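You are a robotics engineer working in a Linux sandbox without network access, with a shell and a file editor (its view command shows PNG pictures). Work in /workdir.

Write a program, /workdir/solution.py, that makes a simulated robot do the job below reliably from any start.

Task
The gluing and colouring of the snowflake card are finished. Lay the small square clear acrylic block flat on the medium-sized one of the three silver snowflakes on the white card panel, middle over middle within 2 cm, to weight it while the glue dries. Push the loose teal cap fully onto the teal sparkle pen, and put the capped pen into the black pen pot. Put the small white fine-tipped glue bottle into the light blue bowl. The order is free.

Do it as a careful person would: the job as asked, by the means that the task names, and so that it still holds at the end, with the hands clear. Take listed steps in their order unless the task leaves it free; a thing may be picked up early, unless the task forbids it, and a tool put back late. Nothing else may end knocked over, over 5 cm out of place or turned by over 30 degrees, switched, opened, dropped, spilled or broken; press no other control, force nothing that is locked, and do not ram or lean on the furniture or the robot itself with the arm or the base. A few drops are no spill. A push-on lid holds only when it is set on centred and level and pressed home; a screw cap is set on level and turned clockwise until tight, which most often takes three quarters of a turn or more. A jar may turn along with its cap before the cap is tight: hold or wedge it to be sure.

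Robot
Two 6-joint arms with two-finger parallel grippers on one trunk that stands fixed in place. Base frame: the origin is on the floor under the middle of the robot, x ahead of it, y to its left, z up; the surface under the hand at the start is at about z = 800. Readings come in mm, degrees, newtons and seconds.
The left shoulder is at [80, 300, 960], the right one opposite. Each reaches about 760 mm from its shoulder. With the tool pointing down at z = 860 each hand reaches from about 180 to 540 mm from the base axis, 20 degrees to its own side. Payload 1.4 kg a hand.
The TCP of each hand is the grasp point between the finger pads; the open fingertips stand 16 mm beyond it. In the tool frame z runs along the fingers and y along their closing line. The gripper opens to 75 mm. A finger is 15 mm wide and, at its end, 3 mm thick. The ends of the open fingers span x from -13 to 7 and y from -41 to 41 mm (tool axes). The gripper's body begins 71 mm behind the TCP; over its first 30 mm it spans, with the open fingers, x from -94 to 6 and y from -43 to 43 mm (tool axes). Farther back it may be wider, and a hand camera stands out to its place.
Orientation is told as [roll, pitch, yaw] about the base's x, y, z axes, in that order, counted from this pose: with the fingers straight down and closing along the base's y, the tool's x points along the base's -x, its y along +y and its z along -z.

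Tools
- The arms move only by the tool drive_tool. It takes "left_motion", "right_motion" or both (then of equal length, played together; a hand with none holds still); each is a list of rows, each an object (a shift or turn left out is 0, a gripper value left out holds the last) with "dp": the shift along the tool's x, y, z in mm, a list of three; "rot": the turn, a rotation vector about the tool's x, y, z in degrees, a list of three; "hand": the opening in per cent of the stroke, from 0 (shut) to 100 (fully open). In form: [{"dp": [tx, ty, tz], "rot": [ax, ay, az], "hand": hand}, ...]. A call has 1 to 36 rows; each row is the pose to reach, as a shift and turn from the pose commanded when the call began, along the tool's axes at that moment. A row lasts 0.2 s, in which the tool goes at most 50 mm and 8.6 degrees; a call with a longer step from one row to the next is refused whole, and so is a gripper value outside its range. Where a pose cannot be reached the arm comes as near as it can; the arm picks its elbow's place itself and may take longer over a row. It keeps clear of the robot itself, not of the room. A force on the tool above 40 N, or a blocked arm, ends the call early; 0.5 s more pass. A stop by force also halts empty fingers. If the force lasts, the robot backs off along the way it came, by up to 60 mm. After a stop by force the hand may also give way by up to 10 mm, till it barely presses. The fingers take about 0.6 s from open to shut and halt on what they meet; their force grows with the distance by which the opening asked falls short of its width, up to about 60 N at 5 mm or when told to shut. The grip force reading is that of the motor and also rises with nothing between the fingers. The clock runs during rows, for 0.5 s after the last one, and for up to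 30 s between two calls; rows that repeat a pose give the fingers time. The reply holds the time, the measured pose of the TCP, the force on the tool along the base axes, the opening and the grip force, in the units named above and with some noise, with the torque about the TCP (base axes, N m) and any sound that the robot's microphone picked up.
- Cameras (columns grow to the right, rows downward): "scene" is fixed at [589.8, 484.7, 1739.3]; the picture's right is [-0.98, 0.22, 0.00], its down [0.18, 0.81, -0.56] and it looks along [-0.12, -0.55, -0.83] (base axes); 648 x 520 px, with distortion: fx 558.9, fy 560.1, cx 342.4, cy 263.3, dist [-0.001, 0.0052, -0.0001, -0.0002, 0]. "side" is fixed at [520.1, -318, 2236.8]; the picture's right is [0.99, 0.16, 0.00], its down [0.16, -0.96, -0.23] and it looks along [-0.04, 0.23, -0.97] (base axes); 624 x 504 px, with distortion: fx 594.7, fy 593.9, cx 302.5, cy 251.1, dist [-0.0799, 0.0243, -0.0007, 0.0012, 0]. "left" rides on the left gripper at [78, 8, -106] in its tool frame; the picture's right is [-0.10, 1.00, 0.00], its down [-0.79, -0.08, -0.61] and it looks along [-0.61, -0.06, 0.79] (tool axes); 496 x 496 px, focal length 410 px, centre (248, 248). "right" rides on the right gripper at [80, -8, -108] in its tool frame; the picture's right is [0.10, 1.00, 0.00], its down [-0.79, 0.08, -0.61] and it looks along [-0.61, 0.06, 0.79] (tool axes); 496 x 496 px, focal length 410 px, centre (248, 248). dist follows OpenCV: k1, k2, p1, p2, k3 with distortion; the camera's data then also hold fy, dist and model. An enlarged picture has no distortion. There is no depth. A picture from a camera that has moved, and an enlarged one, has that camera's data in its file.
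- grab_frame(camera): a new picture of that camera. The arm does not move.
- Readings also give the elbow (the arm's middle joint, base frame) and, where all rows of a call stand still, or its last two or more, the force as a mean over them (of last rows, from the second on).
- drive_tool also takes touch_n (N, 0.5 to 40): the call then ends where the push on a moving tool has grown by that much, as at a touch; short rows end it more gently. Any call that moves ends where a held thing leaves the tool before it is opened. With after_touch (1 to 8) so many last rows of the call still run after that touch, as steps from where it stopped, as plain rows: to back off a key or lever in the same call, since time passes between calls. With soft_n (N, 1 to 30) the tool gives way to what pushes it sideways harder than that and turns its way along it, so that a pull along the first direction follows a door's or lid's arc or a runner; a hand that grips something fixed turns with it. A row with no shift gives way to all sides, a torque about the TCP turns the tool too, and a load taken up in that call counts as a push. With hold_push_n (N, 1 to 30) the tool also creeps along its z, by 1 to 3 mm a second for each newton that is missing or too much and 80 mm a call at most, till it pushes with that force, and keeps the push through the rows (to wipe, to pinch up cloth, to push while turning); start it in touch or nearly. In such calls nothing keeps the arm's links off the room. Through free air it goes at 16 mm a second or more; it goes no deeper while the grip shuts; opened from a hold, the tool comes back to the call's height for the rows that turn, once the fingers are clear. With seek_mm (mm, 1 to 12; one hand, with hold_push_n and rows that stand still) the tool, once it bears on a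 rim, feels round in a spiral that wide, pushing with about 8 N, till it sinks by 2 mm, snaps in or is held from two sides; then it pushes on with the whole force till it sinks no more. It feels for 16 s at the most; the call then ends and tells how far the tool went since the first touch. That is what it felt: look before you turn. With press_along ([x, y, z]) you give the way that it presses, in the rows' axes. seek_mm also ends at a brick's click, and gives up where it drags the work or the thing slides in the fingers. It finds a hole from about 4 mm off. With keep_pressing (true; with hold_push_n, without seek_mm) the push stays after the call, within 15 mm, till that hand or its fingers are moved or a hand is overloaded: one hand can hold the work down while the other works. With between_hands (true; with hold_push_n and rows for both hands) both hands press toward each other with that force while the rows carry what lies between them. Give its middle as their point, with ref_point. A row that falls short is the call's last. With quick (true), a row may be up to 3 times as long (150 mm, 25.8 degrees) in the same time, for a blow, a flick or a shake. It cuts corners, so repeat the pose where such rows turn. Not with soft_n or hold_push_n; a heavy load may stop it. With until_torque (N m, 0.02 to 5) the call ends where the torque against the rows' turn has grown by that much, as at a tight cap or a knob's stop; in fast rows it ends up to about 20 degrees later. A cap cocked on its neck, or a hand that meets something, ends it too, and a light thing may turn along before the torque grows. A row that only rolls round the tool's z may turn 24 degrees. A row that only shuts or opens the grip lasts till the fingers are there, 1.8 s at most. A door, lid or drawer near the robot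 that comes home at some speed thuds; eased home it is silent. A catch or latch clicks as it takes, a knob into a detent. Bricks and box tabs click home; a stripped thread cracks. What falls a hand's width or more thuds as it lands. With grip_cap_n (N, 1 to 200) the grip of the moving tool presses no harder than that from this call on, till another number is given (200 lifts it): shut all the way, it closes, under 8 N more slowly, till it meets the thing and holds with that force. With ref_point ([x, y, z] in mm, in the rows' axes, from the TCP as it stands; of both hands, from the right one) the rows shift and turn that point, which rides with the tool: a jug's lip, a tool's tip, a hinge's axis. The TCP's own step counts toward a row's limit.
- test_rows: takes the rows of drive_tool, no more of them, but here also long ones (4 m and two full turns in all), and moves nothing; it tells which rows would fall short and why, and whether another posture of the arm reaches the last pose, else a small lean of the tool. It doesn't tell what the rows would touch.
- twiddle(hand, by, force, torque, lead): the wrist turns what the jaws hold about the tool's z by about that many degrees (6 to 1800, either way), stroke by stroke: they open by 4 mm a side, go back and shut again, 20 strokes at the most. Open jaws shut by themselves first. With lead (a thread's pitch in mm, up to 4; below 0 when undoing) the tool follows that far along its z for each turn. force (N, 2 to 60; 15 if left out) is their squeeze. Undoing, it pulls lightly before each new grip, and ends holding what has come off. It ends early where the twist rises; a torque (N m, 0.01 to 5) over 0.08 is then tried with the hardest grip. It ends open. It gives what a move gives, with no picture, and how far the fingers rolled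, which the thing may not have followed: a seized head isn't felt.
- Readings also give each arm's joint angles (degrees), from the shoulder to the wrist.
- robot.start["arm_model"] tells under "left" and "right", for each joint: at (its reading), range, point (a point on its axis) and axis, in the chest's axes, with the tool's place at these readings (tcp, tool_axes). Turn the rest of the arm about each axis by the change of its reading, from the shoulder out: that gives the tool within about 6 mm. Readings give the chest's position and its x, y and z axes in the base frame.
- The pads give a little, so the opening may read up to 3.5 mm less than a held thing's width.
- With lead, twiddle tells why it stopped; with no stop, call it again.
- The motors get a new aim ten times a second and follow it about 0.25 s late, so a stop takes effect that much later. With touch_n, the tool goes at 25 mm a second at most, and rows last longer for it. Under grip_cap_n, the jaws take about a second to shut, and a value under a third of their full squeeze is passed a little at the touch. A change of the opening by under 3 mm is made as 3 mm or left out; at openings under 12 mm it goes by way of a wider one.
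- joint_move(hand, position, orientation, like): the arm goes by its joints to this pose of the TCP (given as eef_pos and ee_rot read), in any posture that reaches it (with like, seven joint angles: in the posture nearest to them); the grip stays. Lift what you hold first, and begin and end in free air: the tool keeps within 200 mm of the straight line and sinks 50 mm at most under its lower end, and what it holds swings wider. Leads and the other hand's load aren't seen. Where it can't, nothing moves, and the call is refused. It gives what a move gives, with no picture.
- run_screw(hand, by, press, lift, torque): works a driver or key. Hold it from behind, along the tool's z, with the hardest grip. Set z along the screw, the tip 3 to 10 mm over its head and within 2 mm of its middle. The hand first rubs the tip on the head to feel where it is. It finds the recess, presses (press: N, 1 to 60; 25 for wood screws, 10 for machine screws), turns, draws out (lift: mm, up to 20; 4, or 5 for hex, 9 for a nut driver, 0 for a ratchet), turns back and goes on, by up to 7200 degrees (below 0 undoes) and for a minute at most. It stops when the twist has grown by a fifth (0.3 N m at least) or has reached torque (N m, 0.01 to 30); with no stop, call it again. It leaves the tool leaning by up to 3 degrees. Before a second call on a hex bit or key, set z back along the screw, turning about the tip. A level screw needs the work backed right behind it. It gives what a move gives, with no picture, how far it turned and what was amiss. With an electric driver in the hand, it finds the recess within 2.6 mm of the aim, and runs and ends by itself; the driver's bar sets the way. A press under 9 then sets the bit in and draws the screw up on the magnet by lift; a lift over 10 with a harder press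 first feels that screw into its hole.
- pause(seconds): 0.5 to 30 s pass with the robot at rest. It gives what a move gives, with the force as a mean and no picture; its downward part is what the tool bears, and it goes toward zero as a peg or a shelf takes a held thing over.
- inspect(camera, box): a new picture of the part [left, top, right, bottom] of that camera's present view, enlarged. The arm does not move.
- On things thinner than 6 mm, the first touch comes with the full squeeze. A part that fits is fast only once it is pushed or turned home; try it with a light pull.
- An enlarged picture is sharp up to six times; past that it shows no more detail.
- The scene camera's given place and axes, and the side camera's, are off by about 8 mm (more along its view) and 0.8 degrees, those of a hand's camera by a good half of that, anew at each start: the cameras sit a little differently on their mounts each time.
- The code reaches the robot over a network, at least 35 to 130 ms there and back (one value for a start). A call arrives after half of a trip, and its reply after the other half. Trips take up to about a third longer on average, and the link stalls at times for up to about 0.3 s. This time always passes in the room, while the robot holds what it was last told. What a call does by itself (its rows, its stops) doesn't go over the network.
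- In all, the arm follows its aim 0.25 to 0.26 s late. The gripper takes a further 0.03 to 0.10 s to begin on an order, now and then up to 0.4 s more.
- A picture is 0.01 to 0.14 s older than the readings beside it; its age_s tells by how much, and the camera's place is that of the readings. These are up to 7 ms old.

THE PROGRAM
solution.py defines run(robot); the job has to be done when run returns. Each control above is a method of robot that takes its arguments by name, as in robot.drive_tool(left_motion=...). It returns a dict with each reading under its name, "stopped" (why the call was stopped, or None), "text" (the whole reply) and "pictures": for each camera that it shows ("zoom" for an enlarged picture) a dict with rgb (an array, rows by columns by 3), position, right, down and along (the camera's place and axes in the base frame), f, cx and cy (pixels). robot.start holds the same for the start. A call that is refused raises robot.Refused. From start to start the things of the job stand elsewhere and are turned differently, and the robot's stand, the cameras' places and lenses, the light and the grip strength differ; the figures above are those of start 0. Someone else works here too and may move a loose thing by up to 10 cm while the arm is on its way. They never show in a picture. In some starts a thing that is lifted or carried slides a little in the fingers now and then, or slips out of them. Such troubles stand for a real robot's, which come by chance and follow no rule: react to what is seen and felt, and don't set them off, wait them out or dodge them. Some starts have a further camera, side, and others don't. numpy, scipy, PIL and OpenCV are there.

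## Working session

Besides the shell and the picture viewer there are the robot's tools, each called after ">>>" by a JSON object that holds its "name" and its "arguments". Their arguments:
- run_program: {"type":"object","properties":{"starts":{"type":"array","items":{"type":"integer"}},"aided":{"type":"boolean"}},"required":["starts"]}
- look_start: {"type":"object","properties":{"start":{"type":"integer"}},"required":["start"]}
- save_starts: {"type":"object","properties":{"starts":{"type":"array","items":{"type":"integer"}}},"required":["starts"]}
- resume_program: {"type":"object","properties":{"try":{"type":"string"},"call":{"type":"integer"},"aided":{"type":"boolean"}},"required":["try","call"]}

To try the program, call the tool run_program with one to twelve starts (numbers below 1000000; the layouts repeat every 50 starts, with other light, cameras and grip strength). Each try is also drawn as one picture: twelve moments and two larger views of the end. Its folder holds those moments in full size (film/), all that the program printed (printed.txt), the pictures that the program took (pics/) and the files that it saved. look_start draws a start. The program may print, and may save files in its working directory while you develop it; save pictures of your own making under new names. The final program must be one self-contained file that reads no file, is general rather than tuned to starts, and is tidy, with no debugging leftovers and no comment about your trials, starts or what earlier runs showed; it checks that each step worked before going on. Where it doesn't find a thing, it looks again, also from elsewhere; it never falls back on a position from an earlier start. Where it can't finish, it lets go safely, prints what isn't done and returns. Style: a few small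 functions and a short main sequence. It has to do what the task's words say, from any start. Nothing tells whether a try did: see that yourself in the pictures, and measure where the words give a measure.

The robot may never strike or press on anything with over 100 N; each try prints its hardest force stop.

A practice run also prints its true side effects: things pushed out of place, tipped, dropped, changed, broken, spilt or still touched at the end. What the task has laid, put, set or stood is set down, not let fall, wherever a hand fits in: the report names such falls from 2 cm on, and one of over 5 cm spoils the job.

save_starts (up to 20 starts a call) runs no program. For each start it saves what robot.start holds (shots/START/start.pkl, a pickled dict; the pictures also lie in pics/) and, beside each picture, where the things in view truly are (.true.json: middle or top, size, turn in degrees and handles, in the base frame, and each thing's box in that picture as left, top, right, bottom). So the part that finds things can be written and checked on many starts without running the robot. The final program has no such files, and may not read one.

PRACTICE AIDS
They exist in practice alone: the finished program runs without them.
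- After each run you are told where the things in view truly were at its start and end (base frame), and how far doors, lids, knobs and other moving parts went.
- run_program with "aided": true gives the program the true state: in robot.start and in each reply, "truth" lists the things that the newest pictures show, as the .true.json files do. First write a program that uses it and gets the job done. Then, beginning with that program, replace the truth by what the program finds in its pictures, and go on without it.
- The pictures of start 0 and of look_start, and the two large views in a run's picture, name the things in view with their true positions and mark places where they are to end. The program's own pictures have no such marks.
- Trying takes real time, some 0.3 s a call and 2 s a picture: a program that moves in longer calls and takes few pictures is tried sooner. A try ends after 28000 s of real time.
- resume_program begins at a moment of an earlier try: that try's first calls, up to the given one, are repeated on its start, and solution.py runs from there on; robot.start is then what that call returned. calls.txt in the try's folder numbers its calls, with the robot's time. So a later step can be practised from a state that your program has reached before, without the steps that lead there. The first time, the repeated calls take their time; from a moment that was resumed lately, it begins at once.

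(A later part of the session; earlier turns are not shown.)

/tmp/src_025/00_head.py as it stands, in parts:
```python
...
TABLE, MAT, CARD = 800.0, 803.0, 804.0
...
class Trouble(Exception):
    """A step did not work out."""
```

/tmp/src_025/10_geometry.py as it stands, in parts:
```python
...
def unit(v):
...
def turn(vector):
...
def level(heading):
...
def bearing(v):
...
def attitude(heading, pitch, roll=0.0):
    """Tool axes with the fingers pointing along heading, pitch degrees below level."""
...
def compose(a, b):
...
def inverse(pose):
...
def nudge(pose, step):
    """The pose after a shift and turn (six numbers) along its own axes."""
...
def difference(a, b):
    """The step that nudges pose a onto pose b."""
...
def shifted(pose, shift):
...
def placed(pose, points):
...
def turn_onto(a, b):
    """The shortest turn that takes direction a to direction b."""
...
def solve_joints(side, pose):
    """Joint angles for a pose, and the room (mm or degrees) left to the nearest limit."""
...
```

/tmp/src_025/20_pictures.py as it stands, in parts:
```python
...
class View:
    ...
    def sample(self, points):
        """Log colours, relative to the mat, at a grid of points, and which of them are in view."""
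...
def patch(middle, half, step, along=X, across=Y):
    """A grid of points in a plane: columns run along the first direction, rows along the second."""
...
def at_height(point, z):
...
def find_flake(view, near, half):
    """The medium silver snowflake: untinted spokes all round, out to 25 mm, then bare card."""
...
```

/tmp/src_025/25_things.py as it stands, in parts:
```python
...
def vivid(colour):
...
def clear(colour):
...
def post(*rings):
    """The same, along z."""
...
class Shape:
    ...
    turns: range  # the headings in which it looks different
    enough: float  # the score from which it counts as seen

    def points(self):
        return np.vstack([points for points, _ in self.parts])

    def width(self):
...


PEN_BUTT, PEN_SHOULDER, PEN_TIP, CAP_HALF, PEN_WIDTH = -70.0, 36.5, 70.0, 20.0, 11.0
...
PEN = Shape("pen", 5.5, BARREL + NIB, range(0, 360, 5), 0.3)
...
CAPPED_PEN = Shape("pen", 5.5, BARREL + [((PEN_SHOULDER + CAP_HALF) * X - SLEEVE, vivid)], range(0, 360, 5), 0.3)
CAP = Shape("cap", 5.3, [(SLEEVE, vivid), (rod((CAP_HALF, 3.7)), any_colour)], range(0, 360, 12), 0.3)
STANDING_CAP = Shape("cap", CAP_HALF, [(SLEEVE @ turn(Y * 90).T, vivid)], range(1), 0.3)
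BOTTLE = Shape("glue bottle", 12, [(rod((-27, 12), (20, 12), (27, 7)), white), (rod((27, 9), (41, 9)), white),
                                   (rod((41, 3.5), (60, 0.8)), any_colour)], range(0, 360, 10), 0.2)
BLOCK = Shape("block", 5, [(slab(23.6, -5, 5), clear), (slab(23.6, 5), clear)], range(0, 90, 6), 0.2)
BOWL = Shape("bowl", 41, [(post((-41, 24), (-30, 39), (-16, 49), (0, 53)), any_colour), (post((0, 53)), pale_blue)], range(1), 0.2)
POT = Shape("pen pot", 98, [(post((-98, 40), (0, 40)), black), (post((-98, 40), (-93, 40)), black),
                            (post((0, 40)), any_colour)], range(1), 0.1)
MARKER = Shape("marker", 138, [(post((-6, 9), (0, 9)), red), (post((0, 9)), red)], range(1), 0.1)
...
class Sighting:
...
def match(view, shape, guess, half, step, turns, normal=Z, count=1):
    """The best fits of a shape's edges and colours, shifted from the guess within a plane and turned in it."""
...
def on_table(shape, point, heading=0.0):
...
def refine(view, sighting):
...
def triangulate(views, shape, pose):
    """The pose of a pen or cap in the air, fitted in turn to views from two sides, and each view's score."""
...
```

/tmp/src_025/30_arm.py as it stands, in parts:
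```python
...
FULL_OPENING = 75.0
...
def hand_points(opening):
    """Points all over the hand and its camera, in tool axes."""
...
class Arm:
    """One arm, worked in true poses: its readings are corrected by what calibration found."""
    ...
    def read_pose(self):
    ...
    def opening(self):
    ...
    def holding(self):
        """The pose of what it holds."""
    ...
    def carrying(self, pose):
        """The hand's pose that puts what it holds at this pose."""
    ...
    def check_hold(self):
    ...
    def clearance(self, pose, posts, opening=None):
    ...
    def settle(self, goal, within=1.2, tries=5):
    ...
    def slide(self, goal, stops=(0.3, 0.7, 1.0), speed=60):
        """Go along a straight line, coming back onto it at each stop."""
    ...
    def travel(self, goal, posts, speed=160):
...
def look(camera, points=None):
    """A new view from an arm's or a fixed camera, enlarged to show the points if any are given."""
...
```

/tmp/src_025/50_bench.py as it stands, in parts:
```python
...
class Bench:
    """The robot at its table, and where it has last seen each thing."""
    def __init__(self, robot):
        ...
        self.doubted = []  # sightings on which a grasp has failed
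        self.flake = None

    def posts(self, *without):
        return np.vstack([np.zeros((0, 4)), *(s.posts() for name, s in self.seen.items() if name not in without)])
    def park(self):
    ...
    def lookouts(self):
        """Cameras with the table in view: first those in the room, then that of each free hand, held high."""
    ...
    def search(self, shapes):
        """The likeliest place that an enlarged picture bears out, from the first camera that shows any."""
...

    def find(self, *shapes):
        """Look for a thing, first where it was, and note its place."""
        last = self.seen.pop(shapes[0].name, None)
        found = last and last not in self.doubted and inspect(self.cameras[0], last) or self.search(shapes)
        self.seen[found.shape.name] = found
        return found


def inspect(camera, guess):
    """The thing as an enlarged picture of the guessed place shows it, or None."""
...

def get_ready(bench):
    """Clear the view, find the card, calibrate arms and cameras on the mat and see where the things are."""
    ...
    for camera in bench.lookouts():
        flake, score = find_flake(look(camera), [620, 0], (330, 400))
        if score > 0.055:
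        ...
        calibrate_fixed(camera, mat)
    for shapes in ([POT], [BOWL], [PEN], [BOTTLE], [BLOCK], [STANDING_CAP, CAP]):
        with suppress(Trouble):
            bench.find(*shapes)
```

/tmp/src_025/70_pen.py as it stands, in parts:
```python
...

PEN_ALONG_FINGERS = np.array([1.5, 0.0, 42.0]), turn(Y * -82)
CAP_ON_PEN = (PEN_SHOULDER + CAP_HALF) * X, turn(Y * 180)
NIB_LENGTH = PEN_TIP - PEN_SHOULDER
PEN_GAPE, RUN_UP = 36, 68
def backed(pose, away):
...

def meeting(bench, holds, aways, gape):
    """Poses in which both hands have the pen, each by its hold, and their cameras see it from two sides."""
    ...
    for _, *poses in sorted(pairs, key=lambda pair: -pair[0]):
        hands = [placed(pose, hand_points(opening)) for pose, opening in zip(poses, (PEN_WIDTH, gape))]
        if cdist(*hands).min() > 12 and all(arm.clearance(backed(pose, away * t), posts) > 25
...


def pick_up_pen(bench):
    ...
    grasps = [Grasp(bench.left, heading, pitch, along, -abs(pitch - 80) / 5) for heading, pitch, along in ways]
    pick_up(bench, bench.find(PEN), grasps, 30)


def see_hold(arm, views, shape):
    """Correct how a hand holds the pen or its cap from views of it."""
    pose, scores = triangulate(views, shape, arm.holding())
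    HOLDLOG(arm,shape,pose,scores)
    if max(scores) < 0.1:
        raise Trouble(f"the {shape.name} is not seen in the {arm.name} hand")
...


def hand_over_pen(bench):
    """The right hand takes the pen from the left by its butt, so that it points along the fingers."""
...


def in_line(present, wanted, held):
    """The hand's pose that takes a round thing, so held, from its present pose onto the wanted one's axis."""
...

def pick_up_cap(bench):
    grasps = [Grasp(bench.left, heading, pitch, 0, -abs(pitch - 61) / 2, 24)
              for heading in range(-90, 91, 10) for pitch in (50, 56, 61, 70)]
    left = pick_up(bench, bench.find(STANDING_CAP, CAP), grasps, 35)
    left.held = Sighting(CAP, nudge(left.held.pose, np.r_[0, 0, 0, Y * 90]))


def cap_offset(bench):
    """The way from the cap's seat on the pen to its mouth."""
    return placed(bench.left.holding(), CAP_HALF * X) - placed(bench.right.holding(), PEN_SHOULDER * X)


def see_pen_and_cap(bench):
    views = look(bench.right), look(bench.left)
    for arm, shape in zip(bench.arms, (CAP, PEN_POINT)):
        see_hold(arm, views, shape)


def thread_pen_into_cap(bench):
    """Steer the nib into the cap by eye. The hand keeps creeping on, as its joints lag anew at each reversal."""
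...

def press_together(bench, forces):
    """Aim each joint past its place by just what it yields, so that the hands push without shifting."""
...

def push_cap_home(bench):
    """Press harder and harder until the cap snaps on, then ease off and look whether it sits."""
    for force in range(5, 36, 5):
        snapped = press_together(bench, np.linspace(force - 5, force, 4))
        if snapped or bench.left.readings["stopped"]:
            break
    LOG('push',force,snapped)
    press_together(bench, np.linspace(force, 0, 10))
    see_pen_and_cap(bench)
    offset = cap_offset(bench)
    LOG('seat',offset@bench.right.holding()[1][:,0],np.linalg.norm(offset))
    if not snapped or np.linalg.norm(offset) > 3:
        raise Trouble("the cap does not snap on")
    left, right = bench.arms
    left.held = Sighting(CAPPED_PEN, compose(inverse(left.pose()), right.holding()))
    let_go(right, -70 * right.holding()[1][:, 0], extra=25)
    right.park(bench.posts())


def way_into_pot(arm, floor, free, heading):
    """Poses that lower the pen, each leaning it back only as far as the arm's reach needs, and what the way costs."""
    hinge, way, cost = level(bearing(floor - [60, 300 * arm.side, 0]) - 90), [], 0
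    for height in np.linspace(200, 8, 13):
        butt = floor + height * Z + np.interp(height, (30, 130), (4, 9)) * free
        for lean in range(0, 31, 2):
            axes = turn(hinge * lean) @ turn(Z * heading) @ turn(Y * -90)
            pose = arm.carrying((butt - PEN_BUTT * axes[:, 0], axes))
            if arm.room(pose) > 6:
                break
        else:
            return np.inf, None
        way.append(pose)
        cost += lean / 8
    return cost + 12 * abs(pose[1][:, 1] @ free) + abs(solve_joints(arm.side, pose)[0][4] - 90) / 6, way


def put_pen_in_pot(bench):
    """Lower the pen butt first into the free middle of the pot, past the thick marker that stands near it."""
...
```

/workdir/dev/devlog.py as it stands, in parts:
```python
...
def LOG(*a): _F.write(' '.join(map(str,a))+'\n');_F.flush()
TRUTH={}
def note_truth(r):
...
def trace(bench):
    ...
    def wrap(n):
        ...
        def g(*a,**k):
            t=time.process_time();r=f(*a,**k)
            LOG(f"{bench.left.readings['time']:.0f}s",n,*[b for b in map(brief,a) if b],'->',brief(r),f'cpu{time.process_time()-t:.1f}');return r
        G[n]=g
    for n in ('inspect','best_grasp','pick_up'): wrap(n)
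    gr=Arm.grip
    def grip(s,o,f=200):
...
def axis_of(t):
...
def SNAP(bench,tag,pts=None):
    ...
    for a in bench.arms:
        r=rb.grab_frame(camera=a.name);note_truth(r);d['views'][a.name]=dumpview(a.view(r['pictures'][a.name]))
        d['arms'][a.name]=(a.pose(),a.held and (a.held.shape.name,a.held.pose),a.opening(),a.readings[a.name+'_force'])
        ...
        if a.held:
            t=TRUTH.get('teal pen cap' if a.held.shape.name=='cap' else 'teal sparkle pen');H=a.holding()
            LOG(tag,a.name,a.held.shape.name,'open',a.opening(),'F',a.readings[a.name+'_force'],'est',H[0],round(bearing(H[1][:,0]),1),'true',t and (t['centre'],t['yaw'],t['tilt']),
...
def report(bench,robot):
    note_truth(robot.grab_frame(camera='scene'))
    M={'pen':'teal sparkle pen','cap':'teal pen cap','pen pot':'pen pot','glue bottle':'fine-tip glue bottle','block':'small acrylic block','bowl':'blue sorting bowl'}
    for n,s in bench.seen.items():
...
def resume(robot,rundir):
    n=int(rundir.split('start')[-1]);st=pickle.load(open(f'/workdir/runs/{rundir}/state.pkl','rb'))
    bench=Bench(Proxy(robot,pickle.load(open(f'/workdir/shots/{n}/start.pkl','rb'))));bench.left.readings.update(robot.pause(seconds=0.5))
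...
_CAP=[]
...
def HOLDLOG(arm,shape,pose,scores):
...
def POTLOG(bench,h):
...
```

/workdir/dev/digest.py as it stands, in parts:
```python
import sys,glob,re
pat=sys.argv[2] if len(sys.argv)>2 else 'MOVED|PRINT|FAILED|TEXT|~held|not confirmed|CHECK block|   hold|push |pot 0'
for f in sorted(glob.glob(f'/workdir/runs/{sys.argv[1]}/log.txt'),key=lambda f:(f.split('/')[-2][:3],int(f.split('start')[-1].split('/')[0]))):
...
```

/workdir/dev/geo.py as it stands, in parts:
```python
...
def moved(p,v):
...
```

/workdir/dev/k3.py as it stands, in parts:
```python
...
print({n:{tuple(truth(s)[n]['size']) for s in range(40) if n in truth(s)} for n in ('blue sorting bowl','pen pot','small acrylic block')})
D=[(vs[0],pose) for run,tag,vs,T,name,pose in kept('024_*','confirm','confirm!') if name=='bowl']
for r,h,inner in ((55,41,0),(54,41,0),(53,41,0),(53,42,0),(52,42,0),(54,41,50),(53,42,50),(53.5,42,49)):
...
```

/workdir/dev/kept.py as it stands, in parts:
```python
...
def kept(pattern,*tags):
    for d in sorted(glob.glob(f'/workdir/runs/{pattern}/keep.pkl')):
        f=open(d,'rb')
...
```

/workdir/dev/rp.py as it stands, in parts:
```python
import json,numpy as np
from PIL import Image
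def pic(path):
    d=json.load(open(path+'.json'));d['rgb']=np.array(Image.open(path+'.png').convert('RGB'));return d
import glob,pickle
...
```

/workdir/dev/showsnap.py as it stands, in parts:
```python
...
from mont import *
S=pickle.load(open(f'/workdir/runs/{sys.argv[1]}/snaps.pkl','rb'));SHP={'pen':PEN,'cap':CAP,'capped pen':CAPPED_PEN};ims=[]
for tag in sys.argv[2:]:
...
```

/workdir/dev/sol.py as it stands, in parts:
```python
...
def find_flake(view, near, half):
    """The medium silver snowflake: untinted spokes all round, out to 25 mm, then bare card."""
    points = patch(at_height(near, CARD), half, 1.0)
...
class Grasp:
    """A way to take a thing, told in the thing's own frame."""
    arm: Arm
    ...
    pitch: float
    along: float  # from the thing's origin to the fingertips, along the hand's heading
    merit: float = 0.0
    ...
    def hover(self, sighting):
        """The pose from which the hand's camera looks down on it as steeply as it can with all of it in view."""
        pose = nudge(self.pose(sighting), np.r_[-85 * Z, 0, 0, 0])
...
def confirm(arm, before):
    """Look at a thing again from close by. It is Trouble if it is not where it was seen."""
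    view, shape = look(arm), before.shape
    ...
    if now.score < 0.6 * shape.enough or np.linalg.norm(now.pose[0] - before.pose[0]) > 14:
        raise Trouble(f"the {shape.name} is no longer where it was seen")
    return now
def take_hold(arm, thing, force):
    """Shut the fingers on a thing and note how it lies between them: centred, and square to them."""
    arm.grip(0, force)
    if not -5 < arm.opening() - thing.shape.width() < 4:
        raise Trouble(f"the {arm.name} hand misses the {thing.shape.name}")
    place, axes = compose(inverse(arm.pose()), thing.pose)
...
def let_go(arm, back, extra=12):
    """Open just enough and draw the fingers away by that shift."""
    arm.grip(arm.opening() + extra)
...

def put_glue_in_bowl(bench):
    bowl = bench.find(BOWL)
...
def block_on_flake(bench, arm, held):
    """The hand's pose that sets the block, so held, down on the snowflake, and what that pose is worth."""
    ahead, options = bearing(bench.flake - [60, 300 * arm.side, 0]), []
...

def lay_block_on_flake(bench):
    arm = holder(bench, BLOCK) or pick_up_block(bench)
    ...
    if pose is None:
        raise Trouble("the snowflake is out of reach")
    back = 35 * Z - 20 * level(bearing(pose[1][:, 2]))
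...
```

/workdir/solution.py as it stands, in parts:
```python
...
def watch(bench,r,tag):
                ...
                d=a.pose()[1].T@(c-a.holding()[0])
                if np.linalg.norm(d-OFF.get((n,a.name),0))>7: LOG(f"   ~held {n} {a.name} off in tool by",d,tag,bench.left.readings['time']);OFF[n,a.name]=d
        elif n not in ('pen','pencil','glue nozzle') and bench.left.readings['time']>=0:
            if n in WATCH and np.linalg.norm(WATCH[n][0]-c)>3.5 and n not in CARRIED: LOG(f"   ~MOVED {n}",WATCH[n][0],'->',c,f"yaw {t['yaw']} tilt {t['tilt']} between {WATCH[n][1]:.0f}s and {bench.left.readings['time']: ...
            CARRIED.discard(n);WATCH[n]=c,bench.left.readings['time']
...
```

```bash
cd /workdir && python3 - <<'E'
import re
def sub(path,a,b,cnt=1):
    s=open(path).read();assert a in s,(path,a);open(path,'w').write(s.replace(a,b,cnt))
T='src/25_things.py'
sub(T,'''    enough: float  # the score from which it counts as seen
''','''    enough: float  # the score from which it counts as seen
    squeeze: float = 30  # newtons
''')
sub(T,'''any_colour)], range(0, 360, 12), 0.3)''','''any_colour)], range(0, 360, 12), 0.3, 35)''')
sub(T,'''vivid)], range(1), 0.3)''','''vivid)], range(1), 0.3, 35)''')
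sub(T,'''any_colour)], range(0, 360, 10), 0.2)''','''any_colour)], range(0, 360, 10), 0.2, 12)''')
B='src/50_bench.py'
sub(B,'''        self.flake = None
''','''        self.flake = None
        self.pen = PEN  # CAPPED_PEN once the cap has snapped on
''')
sub(B,'''    def find(self, *shapes):
        """Look for a thing, first where it was, and note its place."""
        last = self.seen.pop(shapes[0].name, None)
        found = last and last not in self.doubted and inspect(self.cameras[0], last) or self.search(shapes)
        self.seen[found.shape.name] = found
        return found
''','''    def find(self, shape):
        """Look for a thing, first where it was, and note its place."""
        last = self.seen.pop(shape.name, None)
        found = last and last not in self.doubted and inspect(self.cameras[0], last)
        self.seen[shape.name] = found or self.search((STANDING_CAP, CAP) if shape.name == CAP.name else (shape,))
        return self.seen[shape.name]
''')
sub(B,'''    for shapes in ([POT], [BOWL], [PEN], [BOTTLE], [BLOCK], [STANDING_CAP, CAP]):
        with suppress(Trouble):
            bench.find(*shapes)''','''    for shape in (POT, BOWL, PEN, BOTTLE, BLOCK, CAP):
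        with suppress(Trouble):
            bench.find(shape)''')
E
cat > src/60_handling.py <<'E'
# ---------------------------------------------------------------- picking up and setting down

@dataclass
class Grasp:
    """A way to take a thing, told in the thing's own frame."""
    arm: Arm
    heading: float
    pitch: float
    along: float  # from the thing's origin to the fingertips, along the hand's heading
    merit: float = 0.0
    height: float = 1.5  # of the hand's lowest point over the table

    def pose(self, sighting):
        heading = bearing(sighting.pose[1][:, 0]) + self.heading
        axes = attitude(heading, self.pitch)
        point = sighting.pose[0] + self.along * level(heading) - 10 * axes[:, 2]
        return at_height(point, TABLE + self.height - (hand_points(0) @ axes[2]).min()), axes

    def hover(self, sighting):
        """The pose from which the hand's camera looks down on it as steeply as it can with all of it in view."""
        pose = nudge(self.pose(sighting), np.r_[-85 * Z, 0, 0, 0])
        points = placed(inverse(pose), placed(sighting.pose, sighting.shape.points())) - self.arm.mount[0]
        return nudge(pose, np.r_[X * (points[:, 0] + 0.22 * points[:, 2]).max(), 0, 0, 0])


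def gape_for(shape):
    return min(shape.width() + 24, FULL_OPENING)


def best_grasp(bench, sighting, grasps):
    """Of the grasps within reach, the one with the most merit and room, or None."""
    posts, gape, rated = bench.posts(sighting.shape.name), gape_for(sighting.shape), []
    for grasp in grasps:
        arm, pose, hover = grasp.arm, grasp.pose(sighting), grasp.hover(sighting)
        room = min(arm.room(p) for p in (pose, hover, shifted(pose, 40 * Z)))
        if room > 3:
            gap = min(arm.clearance(pose, posts, gape), arm.clearance(shifted(pose, 40 * Z), posts, gape),
                      arm.clearance(hover, posts, FULL_OPENING))
            if gap > -8:
                rated.append((grasp.merit + min(room, 12) + min(gap, 30) + 3 * min(gap, 8), grasp))
    return max(rated, key=lambda option: option[0], default=(0, None))[1]


def confirm(arm, before):
    """Look at a thing again from close by. It is Trouble if it is not where it was seen."""
    view, shape = look(arm), before.shape
    now = refine(view, match(view, shape, before.pose, 24, 1.5, range(-15, 16, 5) if len(shape.turns) > 1 else [0])[0])
    if now.score < 0.6 * shape.enough or np.linalg.norm(now.pose[0] - before.pose[0]) > 14:
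        raise Trouble(f"the {shape.name} is no longer where it was seen")
    return now


def take_hold(arm, thing, force):
    """Shut the fingers on a thing and note how it lies between them: centred, and square to them."""
    arm.grip(0, force)
    if not -5 < arm.opening() - thing.shape.width() < 4:
        raise Trouble(f"the {arm.name} hand misses the {thing.shape.name}")
    place, axes = compose(inverse(arm.pose()), thing.pose)
    nearest = axes[:, np.argmax(abs(axes[1, :2]))]
    arm.held = Sighting(thing.shape, (place * [1, 0, 1], turn_onto(nearest, Y * np.sign(nearest[1])) @ axes))


def lift(bench, sighting, grasp):
    """Look at a thing again from close by, grip it and lift it. Gives the arm."""
    arm = grasp.arm
    arm.partner.park(bench.posts())
    arm.grip(FULL_OPENING)
    arm.travel(grasp.hover(sighting), bench.posts())
    bench.doubted.append(sighting)
    sighting = confirm(arm, sighting)
    pose = grasp.pose(sighting)
    arm.grip(gape_for(sighting.shape))
    arm.slide(shifted(pose, 35 * Z), (0.5, 1))
    arm.slide(pose, (0.4, 0.8, 1), speed=40)
    arm.settle(pose, within=1.5, tries=2)
    take_hold(arm, sighting, sighting.shape.squeeze)
    del bench.seen[sighting.shape.name], bench.doubted[-1]
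    arm.slide(shifted(pose, 40 * Z), (0.4, 1), speed=50)
    return arm


def pick_up(bench, sighting, grasps):
    """Lift a thing in the best of these ways. If it lies too far or badly for all, it is first moved to the middle."""
    grasp = best_grasp(bench, sighting, grasps)
    if grasp:
        return lift(bench, sighting, grasp)
    shape, grasps = sighting.shape, []
    period, length = min(shape.turns.stop, 180), np.ptp(shape.points()[:, 0])
    for arm, heading, pitch, part in product(bench.arms, range(0, 360, 10), (42, 50, 60, 75, 90), (-0.25, 0, 0.25)):
        skew = min(heading % period, -heading % period)
        if skew <= 20:
            grasps.append(Grasp(arm, heading, pitch, part * length, -skew / 2 - 40 * abs(part) - 40 * bool(arm.held)))
    grasp = best_grasp(bench, sighting, grasps)
    if not grasp:
        raise Trouble(f"no hand can get at the {shape.name}")
    if grasp.arm.held:
        empty_hands(bench)
    set_down(bench, lift(bench, sighting, grasp))
    raise Trouble(f"the {shape.name} had to be moved first")


def let_go(arm, back, extra=12):
    """Open just enough and draw the fingers away by that shift."""
    arm.grip(arm.opening() + extra)
    arm.held = None
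    arm.slide(shifted(arm.pose(), back), (0.3, 1))


def resting(arm):
    """The hand's pitch at which what it holds comes down squarely on the table, and the TCP's height then."""
    points = np.vstack([hand_points(0), placed(arm.held.pose, arm.held.shape.points())])

    def awkwardness(pitch):
        up = attitude(0, pitch)[2]
        slope = arm.held.pose[1][:, 0] @ up
        return arm.held.pose[0] @ up - (points @ up).min() + 40 * abs(slope) * np.sqrt(1.001 - slope**2)

    pitch = min(range(36, 111), key=awkwardness)
    return pitch, TABLE + 1 - (points @ attitude(0, pitch)[2]).min()


def set_down(bench, arm):
    """Lay what a hand holds on the bare table before the mat, as near to the middle as there is room."""
    (pitch, height), shape = resting(arm), arm.held.shape
    options = [(at_height((bench.flake[0] - x, y), height), attitude(heading, pitch))
               for x, y, heading in product((190, 225, 260), range(-120, 121, 30), range(-90, 91, 15))]
    pose = max(options, key=lambda p: min(arm.clearance(p, bench.posts(), FULL_OPENING), 40) - abs(p[0][1]) / 8
               + 5 * min(arm.room(p), arm.room(shifted(p, 40 * Z)), 10) - (p[0][0] - bench.flake[0]) / 8)
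    arm.partner.park(bench.posts())
    arm.travel(shifted(pose, 40 * Z), bench.posts())
    arm.slide(pose, (0.5, 0.85, 1), speed=30)
    let_go(arm, 50 * Z)
    bench.find(shape)


def empty_hands(bench):
    """Lay down what the hands hold. A pen that is held by its end is first passed to the other hand."""
    for arm in bench.arms:
        if arm.held and resting(arm)[1] > TABLE + 60:
            pass_pen(bench, arm, ACROSS_FINGERS[arm.partner.name])
            set_down(bench, arm.partner)
        elif arm.held:
            set_down(bench, arm)


def holder(bench, shape):
    return next((arm for arm in bench.arms if arm.held and arm.held.shape is shape), None)


# ---------------------------------------------------------------- the glue

def pick_up_glue(bench):
    grasps = [Grasp(bench.right, heading, pitch, 0, -abs(pitch - 65) / 4 - heading / 30, 3)
              for heading, pitch in product((0, 180), range(45, 91, 5))]
    return pick_up(bench, bench.find(BOTTLE), grasps)


def glue_is_in(bowl, camera):
    guess = at_height(bowl.pose[0], TABLE + 25), np.eye(3)
    view = look(camera, None if isinstance(camera, Arm) else patch(guess[0], 80, 80))
    return match(view, BOTTLE, guess, 20, 1.5, BOTTLE.turns)[0].score > 0.12


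def put_glue_in_bowl(bench):
    bowl = bench.find(BOWL)
    arm = holder(bench, BOTTLE) or pick_up_glue(bench)
    options = [arm.carrying((at_height(bowl.pose[0], TABLE + 29) - 2 * level(heading), turn(Z * heading) @ turn(Y * -16)))
               for heading in range(0, 360, 10)]
    posts = bench.posts(BOWL.name)
    pose = max(options, key=lambda p: min(arm.room(p), arm.room(shifted(p, 55 * Z)), arm.clearance(p, posts), 40))
    arm.travel(shifted(pose, 55 * Z), bench.posts())
    pose = shifted(pose, confirm(arm, bowl).pose[0] - bowl.pose[0])
    arm.slide(pose, (0.5, 0.85, 1), speed=40)
    let_go(arm, 60 * Z)
    seen = glue_is_in(bowl, arm)
    bench.park()
    if not seen and not any(glue_is_in(bowl, camera) for camera in bench.cameras):
        raise Trouble("the glue bottle is not seen in the bowl")


# ---------------------------------------------------------------- the block

def block_on_flake(bench, arm, held):
    """The hand's pose that sets the block, so held, down on the snowflake, and what that pose is worth."""
    ahead, options = bearing(bench.flake - [60, 300 * arm.side, 0]), []
    points = np.vstack([hand_points(48), placed(held, BLOCK.points())])
    pitch = np.degrees(np.arcsin(held[1][2, 2] * -1))
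    for short, tilt, swing in product(range(0, 16, 3), range(0, 9, 2), (0, -15, 15, -30, 30)):
        if pitch - tilt < 35.5:
            continue
        axes = attitude(ahead + swing, pitch - tilt)
        pose = at_height(bench.flake - short * level(ahead) - axes @ held[0], CARD + 2.5 - (points @ axes[2]).min()), axes
        room = arm.room(pose)
        if room > 2:
            gap = arm.clearance(pose, bench.posts(BLOCK.name), FULL_OPENING)
            options.append((min(gap, 25) + min(room, 10) / 2 - 2 * short - tilt - abs(swing) / 10, pose))
            if gap > 25 and room > 10:
                break
    return max(options, key=lambda option: option[0], default=(-999, None))


def pick_up_block(bench):
    block, grasps = bench.find(BLOCK), []
    for arm, pitch, along in product(bench.arms, (42, 46, 52, 60), (-15, -8, 0)):
        held = compose(inverse(Grasp(arm, 0, pitch, along).pose(block)), block.pose)
        merit = block_on_flake(bench, arm, held)[0] + along / 3 + pitch / 5
        grasps += [Grasp(arm, heading, pitch, along, merit) for heading in range(0, 360, 90) if merit > -500]
    return pick_up(bench, block, grasps)


def follow_flake(bench):
    """Note it if the card has been moved."""
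    flake, score = find_flake(look(bench.cameras[0], patch(bench.flake, 150, 150)), bench.flake, 135)
    if score > 0.07 and np.linalg.norm(flake - bench.flake) > 6:
        bench.flake = flake


def check_block(bench, laid):
    for camera in bench.lookouts():
        view = look(camera, patch(laid[0], 80, 80))
        block = refine(view, match(view, BLOCK, laid, 30, 1.5, range(-20, 21, 5))[0])
        if block.score > BLOCK.enough:
            bench.seen[BLOCK.name] = block
            if np.linalg.norm(block.pose[0] - bench.flake) < 16:
                return
            break
    raise Trouble("the block is not seen in the middle of the snowflake")


def lay_block_on_flake(bench):
    follow_flake(bench)
    arm = holder(bench, BLOCK) or pick_up_block(bench)
    pose = block_on_flake(bench, arm, arm.held.pose)[1]
    if pose is None:
        raise Trouble("the snowflake is out of reach")
    back = 35 * Z - 20 * level(bearing(pose[1][:, 2]))
    arm.travel(shifted(pose, back), bench.posts())
    arm.slide(shifted(pose, 8 * Z), (0.6, 1), speed=40)
    arm.slide(pose, (0.6, 1), speed=30)
    laid = at_height(arm.holding()[0], CARD + BLOCK.height), turn(Z * bearing(arm.holding()[1][:, 0]))
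    let_go(arm, back, extra=16)
    bench.park()
    check_block(bench, laid)


E
python3 - <<'E'
p='/workdir/src/70_pen.py';s=open(p).read()
def sub(a,b):
    global s
    assert a in s,a
    s=s.replace(a,b,1)
sub('''PEN_ALONG_FINGERS = np.array([1.5, 0.0, 42.0]), turn(Y * -82)
CAP_ON_PEN''','''def pen_hold(along, angle):
    """The pen's pose in a hand that grips it at this point of its length, turned by this angle between the pads."""
    axes = turn(Y * angle)
    return np.array([-3.0, 0.0, 10.0]) - along * axes[:, 0], axes


BY_BUTT, BY_CAP = pen_hold(-32, -82), pen_hold(66, 119)
ACROSS_FINGERS = {"left": pen_hold(20, 180), "right": pen_hold(-20, 0)}
CAP_ON_PEN''')
sub('''def meeting(bench, holds, aways, gape):''','''def meeting(bench, holds, aways, openings):''')
sub('''zip(poses, (PEN_WIDTH, gape))''','''zip(poses, openings)''')
sub('''pick_up(bench, bench.find(PEN), grasps, 30)''','''pick_up(bench, bench.find(bench.pen), grasps)''')
sub('''    HOLDLOG(arm,shape,pose,scores)
''','')
a=s.index('def hand_over_pen');b=s.index('def in_line')
s=s[:a]+'''def pass_pen(bench, giver, hold):
    """The other hand takes the pen, by this hold. The right hand is always the one nearer to the butt."""
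    taker, order = giver.partner, slice(None, None, giver.side)
    poses = meeting(bench, (giver.held.pose, hold)[order], (-60 * Z, -80 * Z)[order], (PEN_WIDTH, PEN_GAPE)[order])
    giving, taking = poses[order]
    giver.travel(giving, bench.posts())
    taker.grip(PEN_GAPE)
    taker.travel(backed(taking, -80 * Z), bench.posts())
    see_hold(giver, (look(giver), look(taker)), giver.held.shape)
    taking = in_line(compose(taking, hold), giver.holding(), hold)
    taker.slide(taking, (0.4, 0.8, 1), speed=50)
    taker.settle(taking)
    take_hold(taker, Sighting(giver.held.shape, giver.holding()), 200 if hold is BY_BUTT else CAP.squeeze)
    let_go(giver, -60 * giving[1][:, 2], extra=25)
    bench.park()


'''+s[b:]
a=s.index('def pick_up_cap');b=s.index('def cap_offset')
s=s[:a]+'''def pick_up_cap(bench):
    """A standing cap has its mouth down. Of a lying one, the hand's camera sees the nearer end."""
    left, cap = bench.left, bench.find(CAP)
    if cap.shape is STANDING_CAP:
        ways = product(range(-90, 91, 10), (50, 56, 61, 70))
        pick_up(bench, cap, [Grasp(left, heading, pitch, 0, -abs(pitch - 61) / 2, 24) for heading, pitch in ways])
        left.held = Sighting(CAP, nudge(left.held.pose, np.r_[0, 0, 0, Y * 90]))
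    else:
        pick_up(bench, cap, [Grasp(left, heading, pitch, 0, -pitch / 5) for heading, pitch in product((0, 180), (80, 85, 90))])
        if mouth_is_near(left) != (left.held.pose[1][0, 0] > 0):
            left.held.pose = nudge(left.held.pose, np.r_[0, 0, 0, Y * 180])


def mouth_is_near(arm):
    return MOUTH(arm)


'''+s[b:]
a=s.index('def thread_pen_into_cap');b=s.index('def press_together')
s=s[:a]+'''def face_pen_and_cap(bench):
    left, right = bench.arms
    holds = compose(left.held.pose, inverse(CAP_ON_PEN)), right.held.pose
    aways = 10 * holds[0][1][:, 0], -RUN_UP * holds[1][1][:, 0]
    poses = meeting(bench, holds, aways, (PEN_WIDTH, PEN_WIDTH))
    left.travel(poses[0], bench.posts())
    right.travel(backed(poses[1], aways[1]), bench.posts())


def thread_pen_into_cap(bench):
    """Steer the nib into the cap by eye. The hand keeps creeping on, as its joints lag anew at each reversal."""
    left, right = bench.arms
    for _ in range(70):
        if np.linalg.norm(cap_offset(bench)) < NIB_LENGTH + 20:
            see_pen_and_cap(bench)
        offset, axis = cap_offset(bench), right.holding()[1][:, 0]
        gap = offset @ axis
        aside = offset - gap * axis
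        miss = np.linalg.norm(aside)
        if gap < NIB_LENGTH + 3 and miss > (3.2 if gap > NIB_LENGTH - 4 else 7):
            right.shift((gap - RUN_UP) * axis)
            seat = compose(left.holding(), inverse(CAP_ON_PEN))
            right.step(in_line(right.holding(), backed(seat, -RUN_UP * X), right.held.pose))
        elif gap < 4:
            return
        else:
            right.shift(0.7 * aside + min(gap - 1, np.interp(miss, (1.5, 4), (4.5, 2))) * axis)
    raise Trouble("the nib does not go into the cap")


'''+s[b:]
a=s.index('def push_cap_home');b=s.index('def way_into_pot')
s=s[:a]+'''def push_cap_home(bench):
    """Press harder and harder until the cap is heard to snap on, then ease off."""
    for force in range(5, 36, 5):
        snapped = press_together(bench, np.linspace(force - 5, force, 4))
        if snapped or bench.left.readings["stopped"]:
            break
    press_together(bench, np.linspace(force, 0, 10))
    if not snapped:
        raise Trouble("the cap does not snap on")


def hangs_from_fingers(arm):
    return bool(arm.held) and arm.held.shape is CAPPED_PEN and arm.held.pose[1][:, 0] @ BY_CAP[1][:, 0] > 0.93


def cap_pen(bench):
    """Cap the pen between the hands. The left hand keeps it if its hold suits the pot, else the right."""
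    left, right = bench.arms
    face_pen_and_cap(bench)
    axis = right.holding()[1][:, 0]
    try:
        thread_pen_into_cap(bench)
        push_cap_home(bench)
    except Trouble:
        right.shift(-RUN_UP * axis)
        raise
    with suppress(Trouble):
        see_pen_and_cap(bench)
    bench.pen = right.held.shape = CAPPED_PEN
    left.held = Sighting(CAPPED_PEN, compose(inverse(left.pose()), right.holding()))
    done = right if hangs_from_fingers(left) else left
    let_go(done, -70 * done.pose()[1][:, 2], extra=25)
    done.park(bench.posts())


'''+s[b:]
a=s.index('def put_pen_in_pot')
s=s[:a]+'''def teal_over(pot, camera):
    """The area of teal that a camera sees over the pot's rim."""
    view = look(camera, placed(pot.pose, post((-20, 70), (70, 70))))
    middle = pot.pose[0] + 25 * Z
    return vivid(view.sample(patch(middle, 55, 1.0, view.pose[1][:, 0], view.pose[1][:, 1]))[0]).sum()


def put_pen_in_pot(bench):
    """Lower the pen butt first into the free middle of the pot, past the thick marker that stands near it."""
    left, pot = bench.left, bench.find(POT)
    floor = at_height(pot.pose[0], MAT)
    view = look(bench.cameras[0], placed(pot.pose, post((-20, 50), (60, 50))))
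    marker = match(view, MARKER, on_table(MARKER, floor), 22, 1.0, [0])[0]
    free = level(bearing(floor - marker.pose[0])) * (marker.score > MARKER.enough)
    heading = min(range(0, 360, 10), key=lambda heading: way_into_pot(left, floor, free, heading)[0])
    way = way_into_pot(left, floor, free, heading)[1]
    if not way:
        raise Trouble("the pen pot is out of reach")
    before = [teal_over(pot, camera) for camera in bench.cameras]
    left.travel(way[0], bench.posts())
    for camera in bench.cameras:
        views = look(left), look(camera, placed(left.holding(), CAPPED_PEN.points() * [1.2, 4, 4]))
        pose, scores = triangulate(views, CAPPED_PEN, left.holding())
        if scores[-1] > 0.2:
            left.held.pose = compose(inverse(left.pose()), pose)
            break
    for pose in way_into_pot(left, floor, free, heading)[1] or way:
        left.step(pose, speed=40)
    let_go(left, 70 * Z, extra=6)
    left.park(bench.posts())
    after = [teal_over(pot, camera) for camera in bench.cameras]
    LOG('CHECK pot teal',np.round(before),np.round(after))


def cap_and_pot_pen(bench):
    left, right = bench.arms
    if not hangs_from_fingers(left) and not right.held:
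        if not holder(bench, bench.pen):
            empty_hands(bench)
            pick_up_pen(bench)
        pass_pen(bench, left, BY_BUTT)
    if bench.pen is PEN:
        if not left.held:
            pick_up_cap(bench)
        cap_pen(bench)
    if right.held:
        pass_pen(bench, right, BY_CAP)
    put_pen_in_pot(bench)


'''
open(p,'w').write(s)
E
cat > src/80_main.py <<'E'
# ---------------------------------------------------------------- the whole job

def recover(bench):
    """After a mishap: note what has slipped out, free empty fingers and go back to the waiting places."""
    bench.left.readings.update(bench.left.robot.pause(seconds=1))
    for arm in bench.arms:
        with suppress(Trouble):
            arm.check_hold()
    for arm in bench.arms:
        if not arm.held:
            arm.grip(arm.opening() + 16)
        if arm.pose()[0][2] < TABLE + 60:
            arm.slide(shifted(arm.pose(), 50 * Z))
    bench.park()


def persist(bench, step):
    """Try a step until it is done or the same trouble has come four times. A repeat makes it start afresh."""
    mishaps, troubles = (Trouble, bench.left.robot.Refused, ValueError, cv2.error), []
    while True:
        try:
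            step(bench)
            return True
        except mishaps as trouble:
            print(f"Setback: {trouble}.")
            troubles.append(str(trouble))
        repeats = troubles.count(troubles[-1])
        give_up = repeats == 4 or len(troubles) == 12
        for remedy in (recover, empty_hands, recover) if give_up or repeats == 2 else (recover,):
            with suppress(*mishaps):
                remedy(bench)
        if give_up:
            return False


def run(robot):
    bench = Bench(robot)
    jobs = {"the glue bottle is not in the bowl": put_glue_in_bowl,
            "the pen is not capped and in the pot": cap_and_pot_pen,
            "the block is not on the snowflake": lay_block_on_flake}
    ready = persist(bench, get_ready)
    undone = [lack for lack, job in jobs.items() if not (ready and persist(bench, job))]
    print(f"Not done: {'; '.join(undone)}." if undone else "Done.")
E
cat > dev/m_g.py <<'E'
NAMES={'pen':'teal sparkle pen','capped pen':'teal sparkle pen','cap':'teal pen cap','pen pot':'pen pot','glue bottle':'fine-tip glue bottle','block':'small acrylic block','bowl':'blue sorting bowl'}
WATCH={};CARRIED=set();OFF={}
KEEP=[];LAST=[];BENCH=[]
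def keep(tag,views,*more):
    def slim(v):
        p=dict(v.picture);p['rgb']=cv2.imencode('.png',p['rgb'])[1];return (p,v.pose,v.grey)
    with open('keep.pkl','ab') as f: pickle.dump((tag,[slim(v) for v in (views if isinstance(views,(list,tuple)) else [views])],dict(TRUTH),*more),f)
def watch(bench,r,tag):
    held={NAMES[a.held.shape.name]:a for a in bench.arms if a.held}
    if any(a.held and a.held.shape is CAPPED_PEN for a in bench.arms): held['teal pen cap']=None
    for t in r.get('truth') or []:
        n=t['name'];c=np.array(t['centre'],float)
        if n in held:
            a=held[n];WATCH.pop(n,None)
            if a:
                d=a.pose()[1].T@(c-a.holding()[0])
                if np.linalg.norm(d-OFF.get((n,a.name),0))>8: LOG(f"   ~held {n} {a.name} off in tool by",d,tag,bench.left.readings['time']);OFF[n,a.name]=d
        elif n not in ('pen','pencil','glue nozzle') and bench.left.readings['time']>=0:
            if n in WATCH and np.linalg.norm(WATCH[n][0]-c)>3.5 and n not in CARRIED: LOG(f"   ~MOVED {n}",WATCH[n][0],'->',c,f"yaw {t['yaw']} tilt {t['tilt']} between {WATCH[n][1]:.0f}s and {bench.left.readings['time']:.0f}s")
            CARRIED.discard(n);WATCH[n]=c,bench.left.readings['time']
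class Spy:
    def __init__(s,r): s._r=r;s.bench=None
    def __getattr__(s,n):
        f=getattr(s._r,n)
        if n not in ('grab_frame','inspect'): return f
        def g(**k):
            r=f(**k);note_truth(r)
            if s.bench: watch(s.bench,r,k['camera'])
            return r
        return g
def after(n,hook):
    G=globals();f=G[n]
    def g(*a,**k):
        r=f(*a,**k);hook(r,*a,**k);return r
    G[n]=g
def MOUTH(arm):
    v=look(arm);t=TRUTH['teal pen cap'];keep('mouth',v,arm.holding(),arm.pose())
    ax=arm.pose()[1].T@axis_of(t);LOG('  mouth axis in tool',ax,t['yaw'],t['tilt']);return ax[0]<0
def spy_on(robot,bench=None):
    G=globals();spy=Spy(robot);note_truth(robot.start)
    if bench:
        for x in bench.arms+bench.cameras: x.robot=spy
    bench=spy.bench=bench or Bench(spy);trace(bench);watch(bench,robot.start,'start');BENCH.append(bench)
    now=lambda: f"{bench.left.readings['time']:.0f}s"
    G['print']=lambda *a: LOG(now(),'PRINT',*a)
    for n in ('get_ready','put_glue_in_bowl','pass_pen','cap_pen','put_pen_in_pot','lay_block_on_flake','set_down'):
        after(n,lambda r,*a,n=n: LOG('==',n,now(),*[solve_joints(x.side,x.read_pose())[0].round() for x in bench.arms]))
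    def ready(r,b):
        report(bench,robot);LOG('  fixed',*[(c.name,c.error) for c in bench.cameras])
        pickle.dump(dict(errors=[a.errors for a in bench.arms],grey=[a.grey for a in bench.arms],cams=[(c.error,c.grey) for c in bench.cameras],flake=bench.flake,seen={k:(s.shape is STANDING_CAP,s.pose) for k,s in bench.seen.items()}),open('state.pkl','wb'))
    after('get_ready',ready)
    cf=G['confirm']
    def confirm(arm,before):
        try: r=cf(arm,before)
        except Trouble:
            keep('confirm!',LAST[-1],before.shape.name,before.pose)
            raise
        keep('confirm',LAST[-1],before.shape.name,before.pose)
        LOG('  confirm',r.shape.name,round(r.score,2),r.pose[0]-before.pose[0]);return r
    G['confirm']=confirm
    lg=G['let_go']
    def let_go(arm,*a,**k):
        CARRIED.add(NAMES[arm.held.shape.name])
        if arm.held.shape is CAPPED_PEN: CARRIED.add('teal pen cap')
        lg(arm,*a,**k)
    G['let_go']=let_go
    def looked(v,*a): LAST[:]=LAST[-2:]+[v]
    after('look',looked)
    def tri(r,views,shape,pose):
        d=difference(pose,r[0]);d[3]=0
        if max(r[1])<0.25 or shape is CAPPED_PEN: keep('tri',views,shape.name,pose)
        if max(r[1])<0.25 or abs(d).max()>6 or shape is CAPPED_PEN: LOG(f'   hold {shape.name}',np.round(r[1],2).tolist(),d)
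    after('triangulate',tri)
    sh=Arm.shift
    def shift(s,v,**k):
        if bench.left.held and bench.right.held:
            o,ax=cap_offset(bench),s.holding()[1][:,0];_CAP.append(f'{o@ax:.0f}/{np.linalg.norm(o-(o@ax)*ax):.1f}')
        sh(s,v,**k)
    Arm.shift=shift
    def pressed(r,b,forces):
        if _CAP: LOG('  creep',len(_CAP),*_CAP[-60:],'ang',np.degrees(b.right.holding()[1].T@b.left.holding()[1][:,0])[1:]);_CAP.clear()
        if r: LOG('  push',forces[-1],[k for k in b.left.readings if not k.startswith(('left','right'))])
    after('press_together',pressed)
    after('glue_is_in',lambda r,b,c: LOG('CHECK glue',c.name,r))
    after('teal_over',lambda r,p,c: keep('teal',LAST[-1],p.pose,c.name))
    after('check_block',lambda r,b,laid: LOG('CHECK block',round(b.seen['block'].score,2),'seen',b.seen['block'].pose[0]-b.flake,'true',np.subtract(TRUTH['small acrylic block']['centre'],TRUTH['medium silver snowflake']['centre']) if TRUTH else ''))
    after('find_flake',lambda r,v,near,half: half==135 and LOG('  flake',r[0]-near,round(r[1],3)))
    st=Arm.step;steps=[0]
    def step(s,goal,speed=60):
        st(s,goal,speed)
        if s.held and s.held.shape is CAPPED_PEN and speed==40 and TRUTH and 'pen pot' in bench.seen and np.linalg.norm((s.holding()[0]-bench.seen['pen pot'].pose[0])[:2])<70:
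            steps[0]+=1
            if steps[0] in (5,13): POTLOG(bench,steps[0])
    Arm.step=step
    return bench
_run,_Bench=run,Bench
def run(robot):
    try:
        bench=spy_on(robot);globals()['Bench']=lambda r: bench
        if 'tweak' in globals(): tweak(bench)
        _run(robot)
    except Exception: LOG('CRASH',traceback.format_exc()[-900:])
E
sed -i "s/for n in ('inspect','best_grasp','pick_up'): wrap(n)/for n in ('inspect','best_grasp','lift'): wrap(n)/" dev/devlog.py
dev/build.sh m_g.py; cat dev/lint.py | head -30
```

```text
UNDEFINED tweak in run
import symtable,builtins,sys,ast
src=open(sys.argv[1]).read();top=symtable.symtable(src,'f','exec')
known={s.get_name() for s in top.get_symbols() if s.is_assigned() or s.is_imported() or s.is_namespace()}|set(dir(builtins));used=set()
def walk(t):
    for s in t.get_symbols():
        if s.is_referenced() and (s.is_global() or t is top):
            used.add(s.get_name())
            if s.get_name() not in known: print('UNDEFINED',s.get_name(),'in',t.get_name())
    for c in t.get_children(): walk(c)
walk(top)
if len(sys.argv)>2: print('unused:',sorted(known-set(dir(builtins))-used))
```

```bash
cd /workdir && cat > dev/k8.py <<'E'
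from kept import *
import time
from summ import truth
def mk(s):
    b=Bench(fake(f'start{s}'));T=truth(s);b.flake=np.array(T['medium silver snowflake']['centre'],float)
    for sh,n in ((POT,'pen pot'),(BOWL,'blue sorting bowl'),(BLOCK,'small acrylic block')): b.seen[sh.name]=Sighting(sh,on_table(sh,T[n]['centre']))
    return b,T
def caphold(p,near):
    s=Sighting(CAP,on_table(CAP,[0,0]));h=compose(inverse(Grasp(None,180*near,p,0).pose(s)),s.pose);return h
if __name__=='__main__':
  for s in (0,3,7,12,20):
    b,T=mk(s);L,R=b.arms;print('start',s,b.flake)
    cases={}
    for p in (80,90):
        for near in (0,1):
            h=compose(caphold(p,near),inverse(CAP_ON_PEN));cases[f'cap{p}/{near}']=((h,BY_BUTT),(10*h[1][:,0],-RUN_UP*BY_BUTT[1][:,0]),(11,11))
    cases['R>L cap']=((BY_CAP,BY_BUTT),(-80*Z,-60*Z),(36,11));cases['R>L across']=((ACROSS_FINGERS['left'],BY_BUTT),(-80*Z,-60*Z),(36,11))
    cases['L>R across']=((BY_CAP,ACROSS_FINGERS['right']),(-60*Z,-80*Z),(11,36));cases['L>R butt']=((pen_hold(10,170),BY_BUTT),(-60*Z,-80*Z),(11,36))
    for k,(holds,aways,op) in cases.items():
        L.held=R.held=None;t=time.time()
        try:
            P=meeting(b,holds,aways,op);pen=compose(P[0],holds[0]);ac=[unit(np.cross(pen[1][:,0],compose(p,a.mount)[0]-pen[0])) for p,a in zip(P,b.arms)]
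            print('  ',k,pen[0],round(bearing(pen[1][:,0])),*[solve_joints(a.side,p)[0].round() for a,p in zip(b.arms,P)],round(ac[0]@ac[1],2),round(time.time()-t,1))
        except Trouble as e: print('  ',k,e)
    if s==7: break
  for n,sh,h in (('butt',PEN,BY_BUTT),('cap',CAPPED_PEN,BY_CAP),('acl',PEN,ACROSS_FINGERS['left']),('acr',CAPPED_PEN,ACROSS_FINGERS['right']),('lying',CAP,caphold(80,1)),('stand',CAP,(np.array([6.1,0,21]),turn(Y*-61)))):
    L.held=Sighting(sh,h);print(n,resting(L))
E
cd dev && python3 k8.py
```

```text
start 0 [727.   3. 804.]
   cap80/0 [ 462.  -40. 1030.] 50 [ 35.  31.  56.  63.  77. -95.] [ 17.   7. 146. -65.  65.  76.] 0.1 0.7
   cap80/1 [ 462.  -40. 1030.] 50 [31. 32. 56. 61. 96. 82.] [ 18.   7. 146. -67.  65.  62.] -0.02 0.7
   cap90/0 [ 462.  -40. 1030.] 50 [ 39.  31.  58.  61.  89. -91.] [ 17.   7. 146. -65.  65.  76.] 0.11 0.7
   cap90/1 [ 462.  -40. 1030.] 50 [27. 35. 53. 63. 84. 79.] [ 18.   7. 146. -67.  65.  62.] -0.03 0.7
   R>L cap [ 502.    0. 1030.] 85 [ 8. 37. 72. 52. 30. 95.] [ 11.  35. 105. -55.  24.  80.] -0.03 0.7
   R>L across [ 462.  -40. 1030.] 50 [32. 32. 57. 61. 86. 83.] [ 18.   7. 146. -67.  65.  62.] -0.03 0.6
   L>R across [ 502.  -40. 1030.] 85 [ 12.  36.  74.  43.  32. 104.] [ 39.  16. 135. -61. 134.  90.] 0.24 0.5
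   L>R butt [ 462.  -40. 1030.] 50 [30. 35. 54. 63. 75. 81.] [ 18.   7. 146. -67.  65.  62.] -0.03 0.6
start 3 [727.   3. 804.]
   cap80/0 [ 462.  -40. 1030.] 50 [ 35.  31.  56.  63.  77. -95.] [ 17.   7. 146. -65.  65.  76.] 0.1 0.6
   cap80/1 [ 462.  -40. 1030.] 50 [31. 32. 56. 61. 96. 82.] [ 18.   7. 146. -67.  65.  62.] -0.01 0.6
   cap90/0 [ 462.  -40. 1030.] 50 [ 39.  31.  58.  61.  89. -91.] [ 17.   7. 146. -65.  65.  76.] 0.11 0.6
   cap90/1 [ 462.  -40. 1030.] 50 [27. 35. 53. 63. 84. 79.] [ 18.   7. 146. -67.  65.  62.] -0.02 0.6
   R>L cap [ 462.    0. 1030.] 85 [ 8. 27. 87. 45. 30. 96.] [ 12.  28. 117. -60.  25.  80.] -0.03 0.6
   R>L across [ 462.  -40. 1030.] 50 [32. 32. 57. 61. 86. 83.] [ 18.   7. 146. -67.  65.  62.] -0.02 0.6
   L>R across [ 502.    0. 1030.] 85 [ 8. 37. 72. 52. 30. 95.] [ 44.  20. 128. -59. 139.  90.] 0.25 0.5
   L>R butt [ 462.  -40. 1030.] 50 [30. 35. 54. 63. 75. 81.] [ 18.   7. 146. -67.  65.  62.] -0.03 0.6
start 7 [727.  53. 804.]
   cap80/0 [ 462.  -40. 1030.] 50 [ 35.  31.  56.  63.  77. -95.] [ 17.   7. 146. -65.  65.  76.] 0.11 0.6
   cap80/1 [ 462.  -40. 1030.] 50 [31. 32. 56. 61. 96. 82.] [ 18.   7. 146. -67.  65.  62.] 0.01 0.6
   cap90/0 [ 462.  -40. 1030.] 50 [ 39.  31.  58.  61.  89. -91.] [ 17.   7. 146. -65.  65.  76.] 0.12 0.6
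   cap90/1 [ 462.  -40. 1030.] 50 [27. 35. 53. 63. 84. 79.] [ 18.   7. 146. -67.  65.  62.] -0.0 0.6
   R>L cap [462.  40. 980.] 85 [ 3. 32. 92. 46. 28. 85.] [ 18.  37. 116. -67.  30.  79.] -0.01 0.6
   R>L across [ 462.  -40. 1030.] 50 [32. 32. 57. 61. 86. 83.] [ 18.   7. 146. -67.  65.  62.] -0.0 0.6
   L>R across [502.   0. 980.] 85 [ 8. 39. 80. 41. 30. 95.] [ 44.  30. 130. -70. 139.  90.] 0.26 0.4
   L>R butt [ 462.  -40. 1030.] 50 [30. 35. 54. 63. 75. 81.] [ 18.   7. 146. -67.  65.  62.] -0.01 0.6
butt (36, np.float64(875.4498232866854))
cap (110, np.float64(904.6469753557258))
acl (90, np.float64(817.0))
acr (90, np.float64(817.0))
lying (80, np.float64(819.4724612918639))
stand (61, np.float64(842.32435253343))
```

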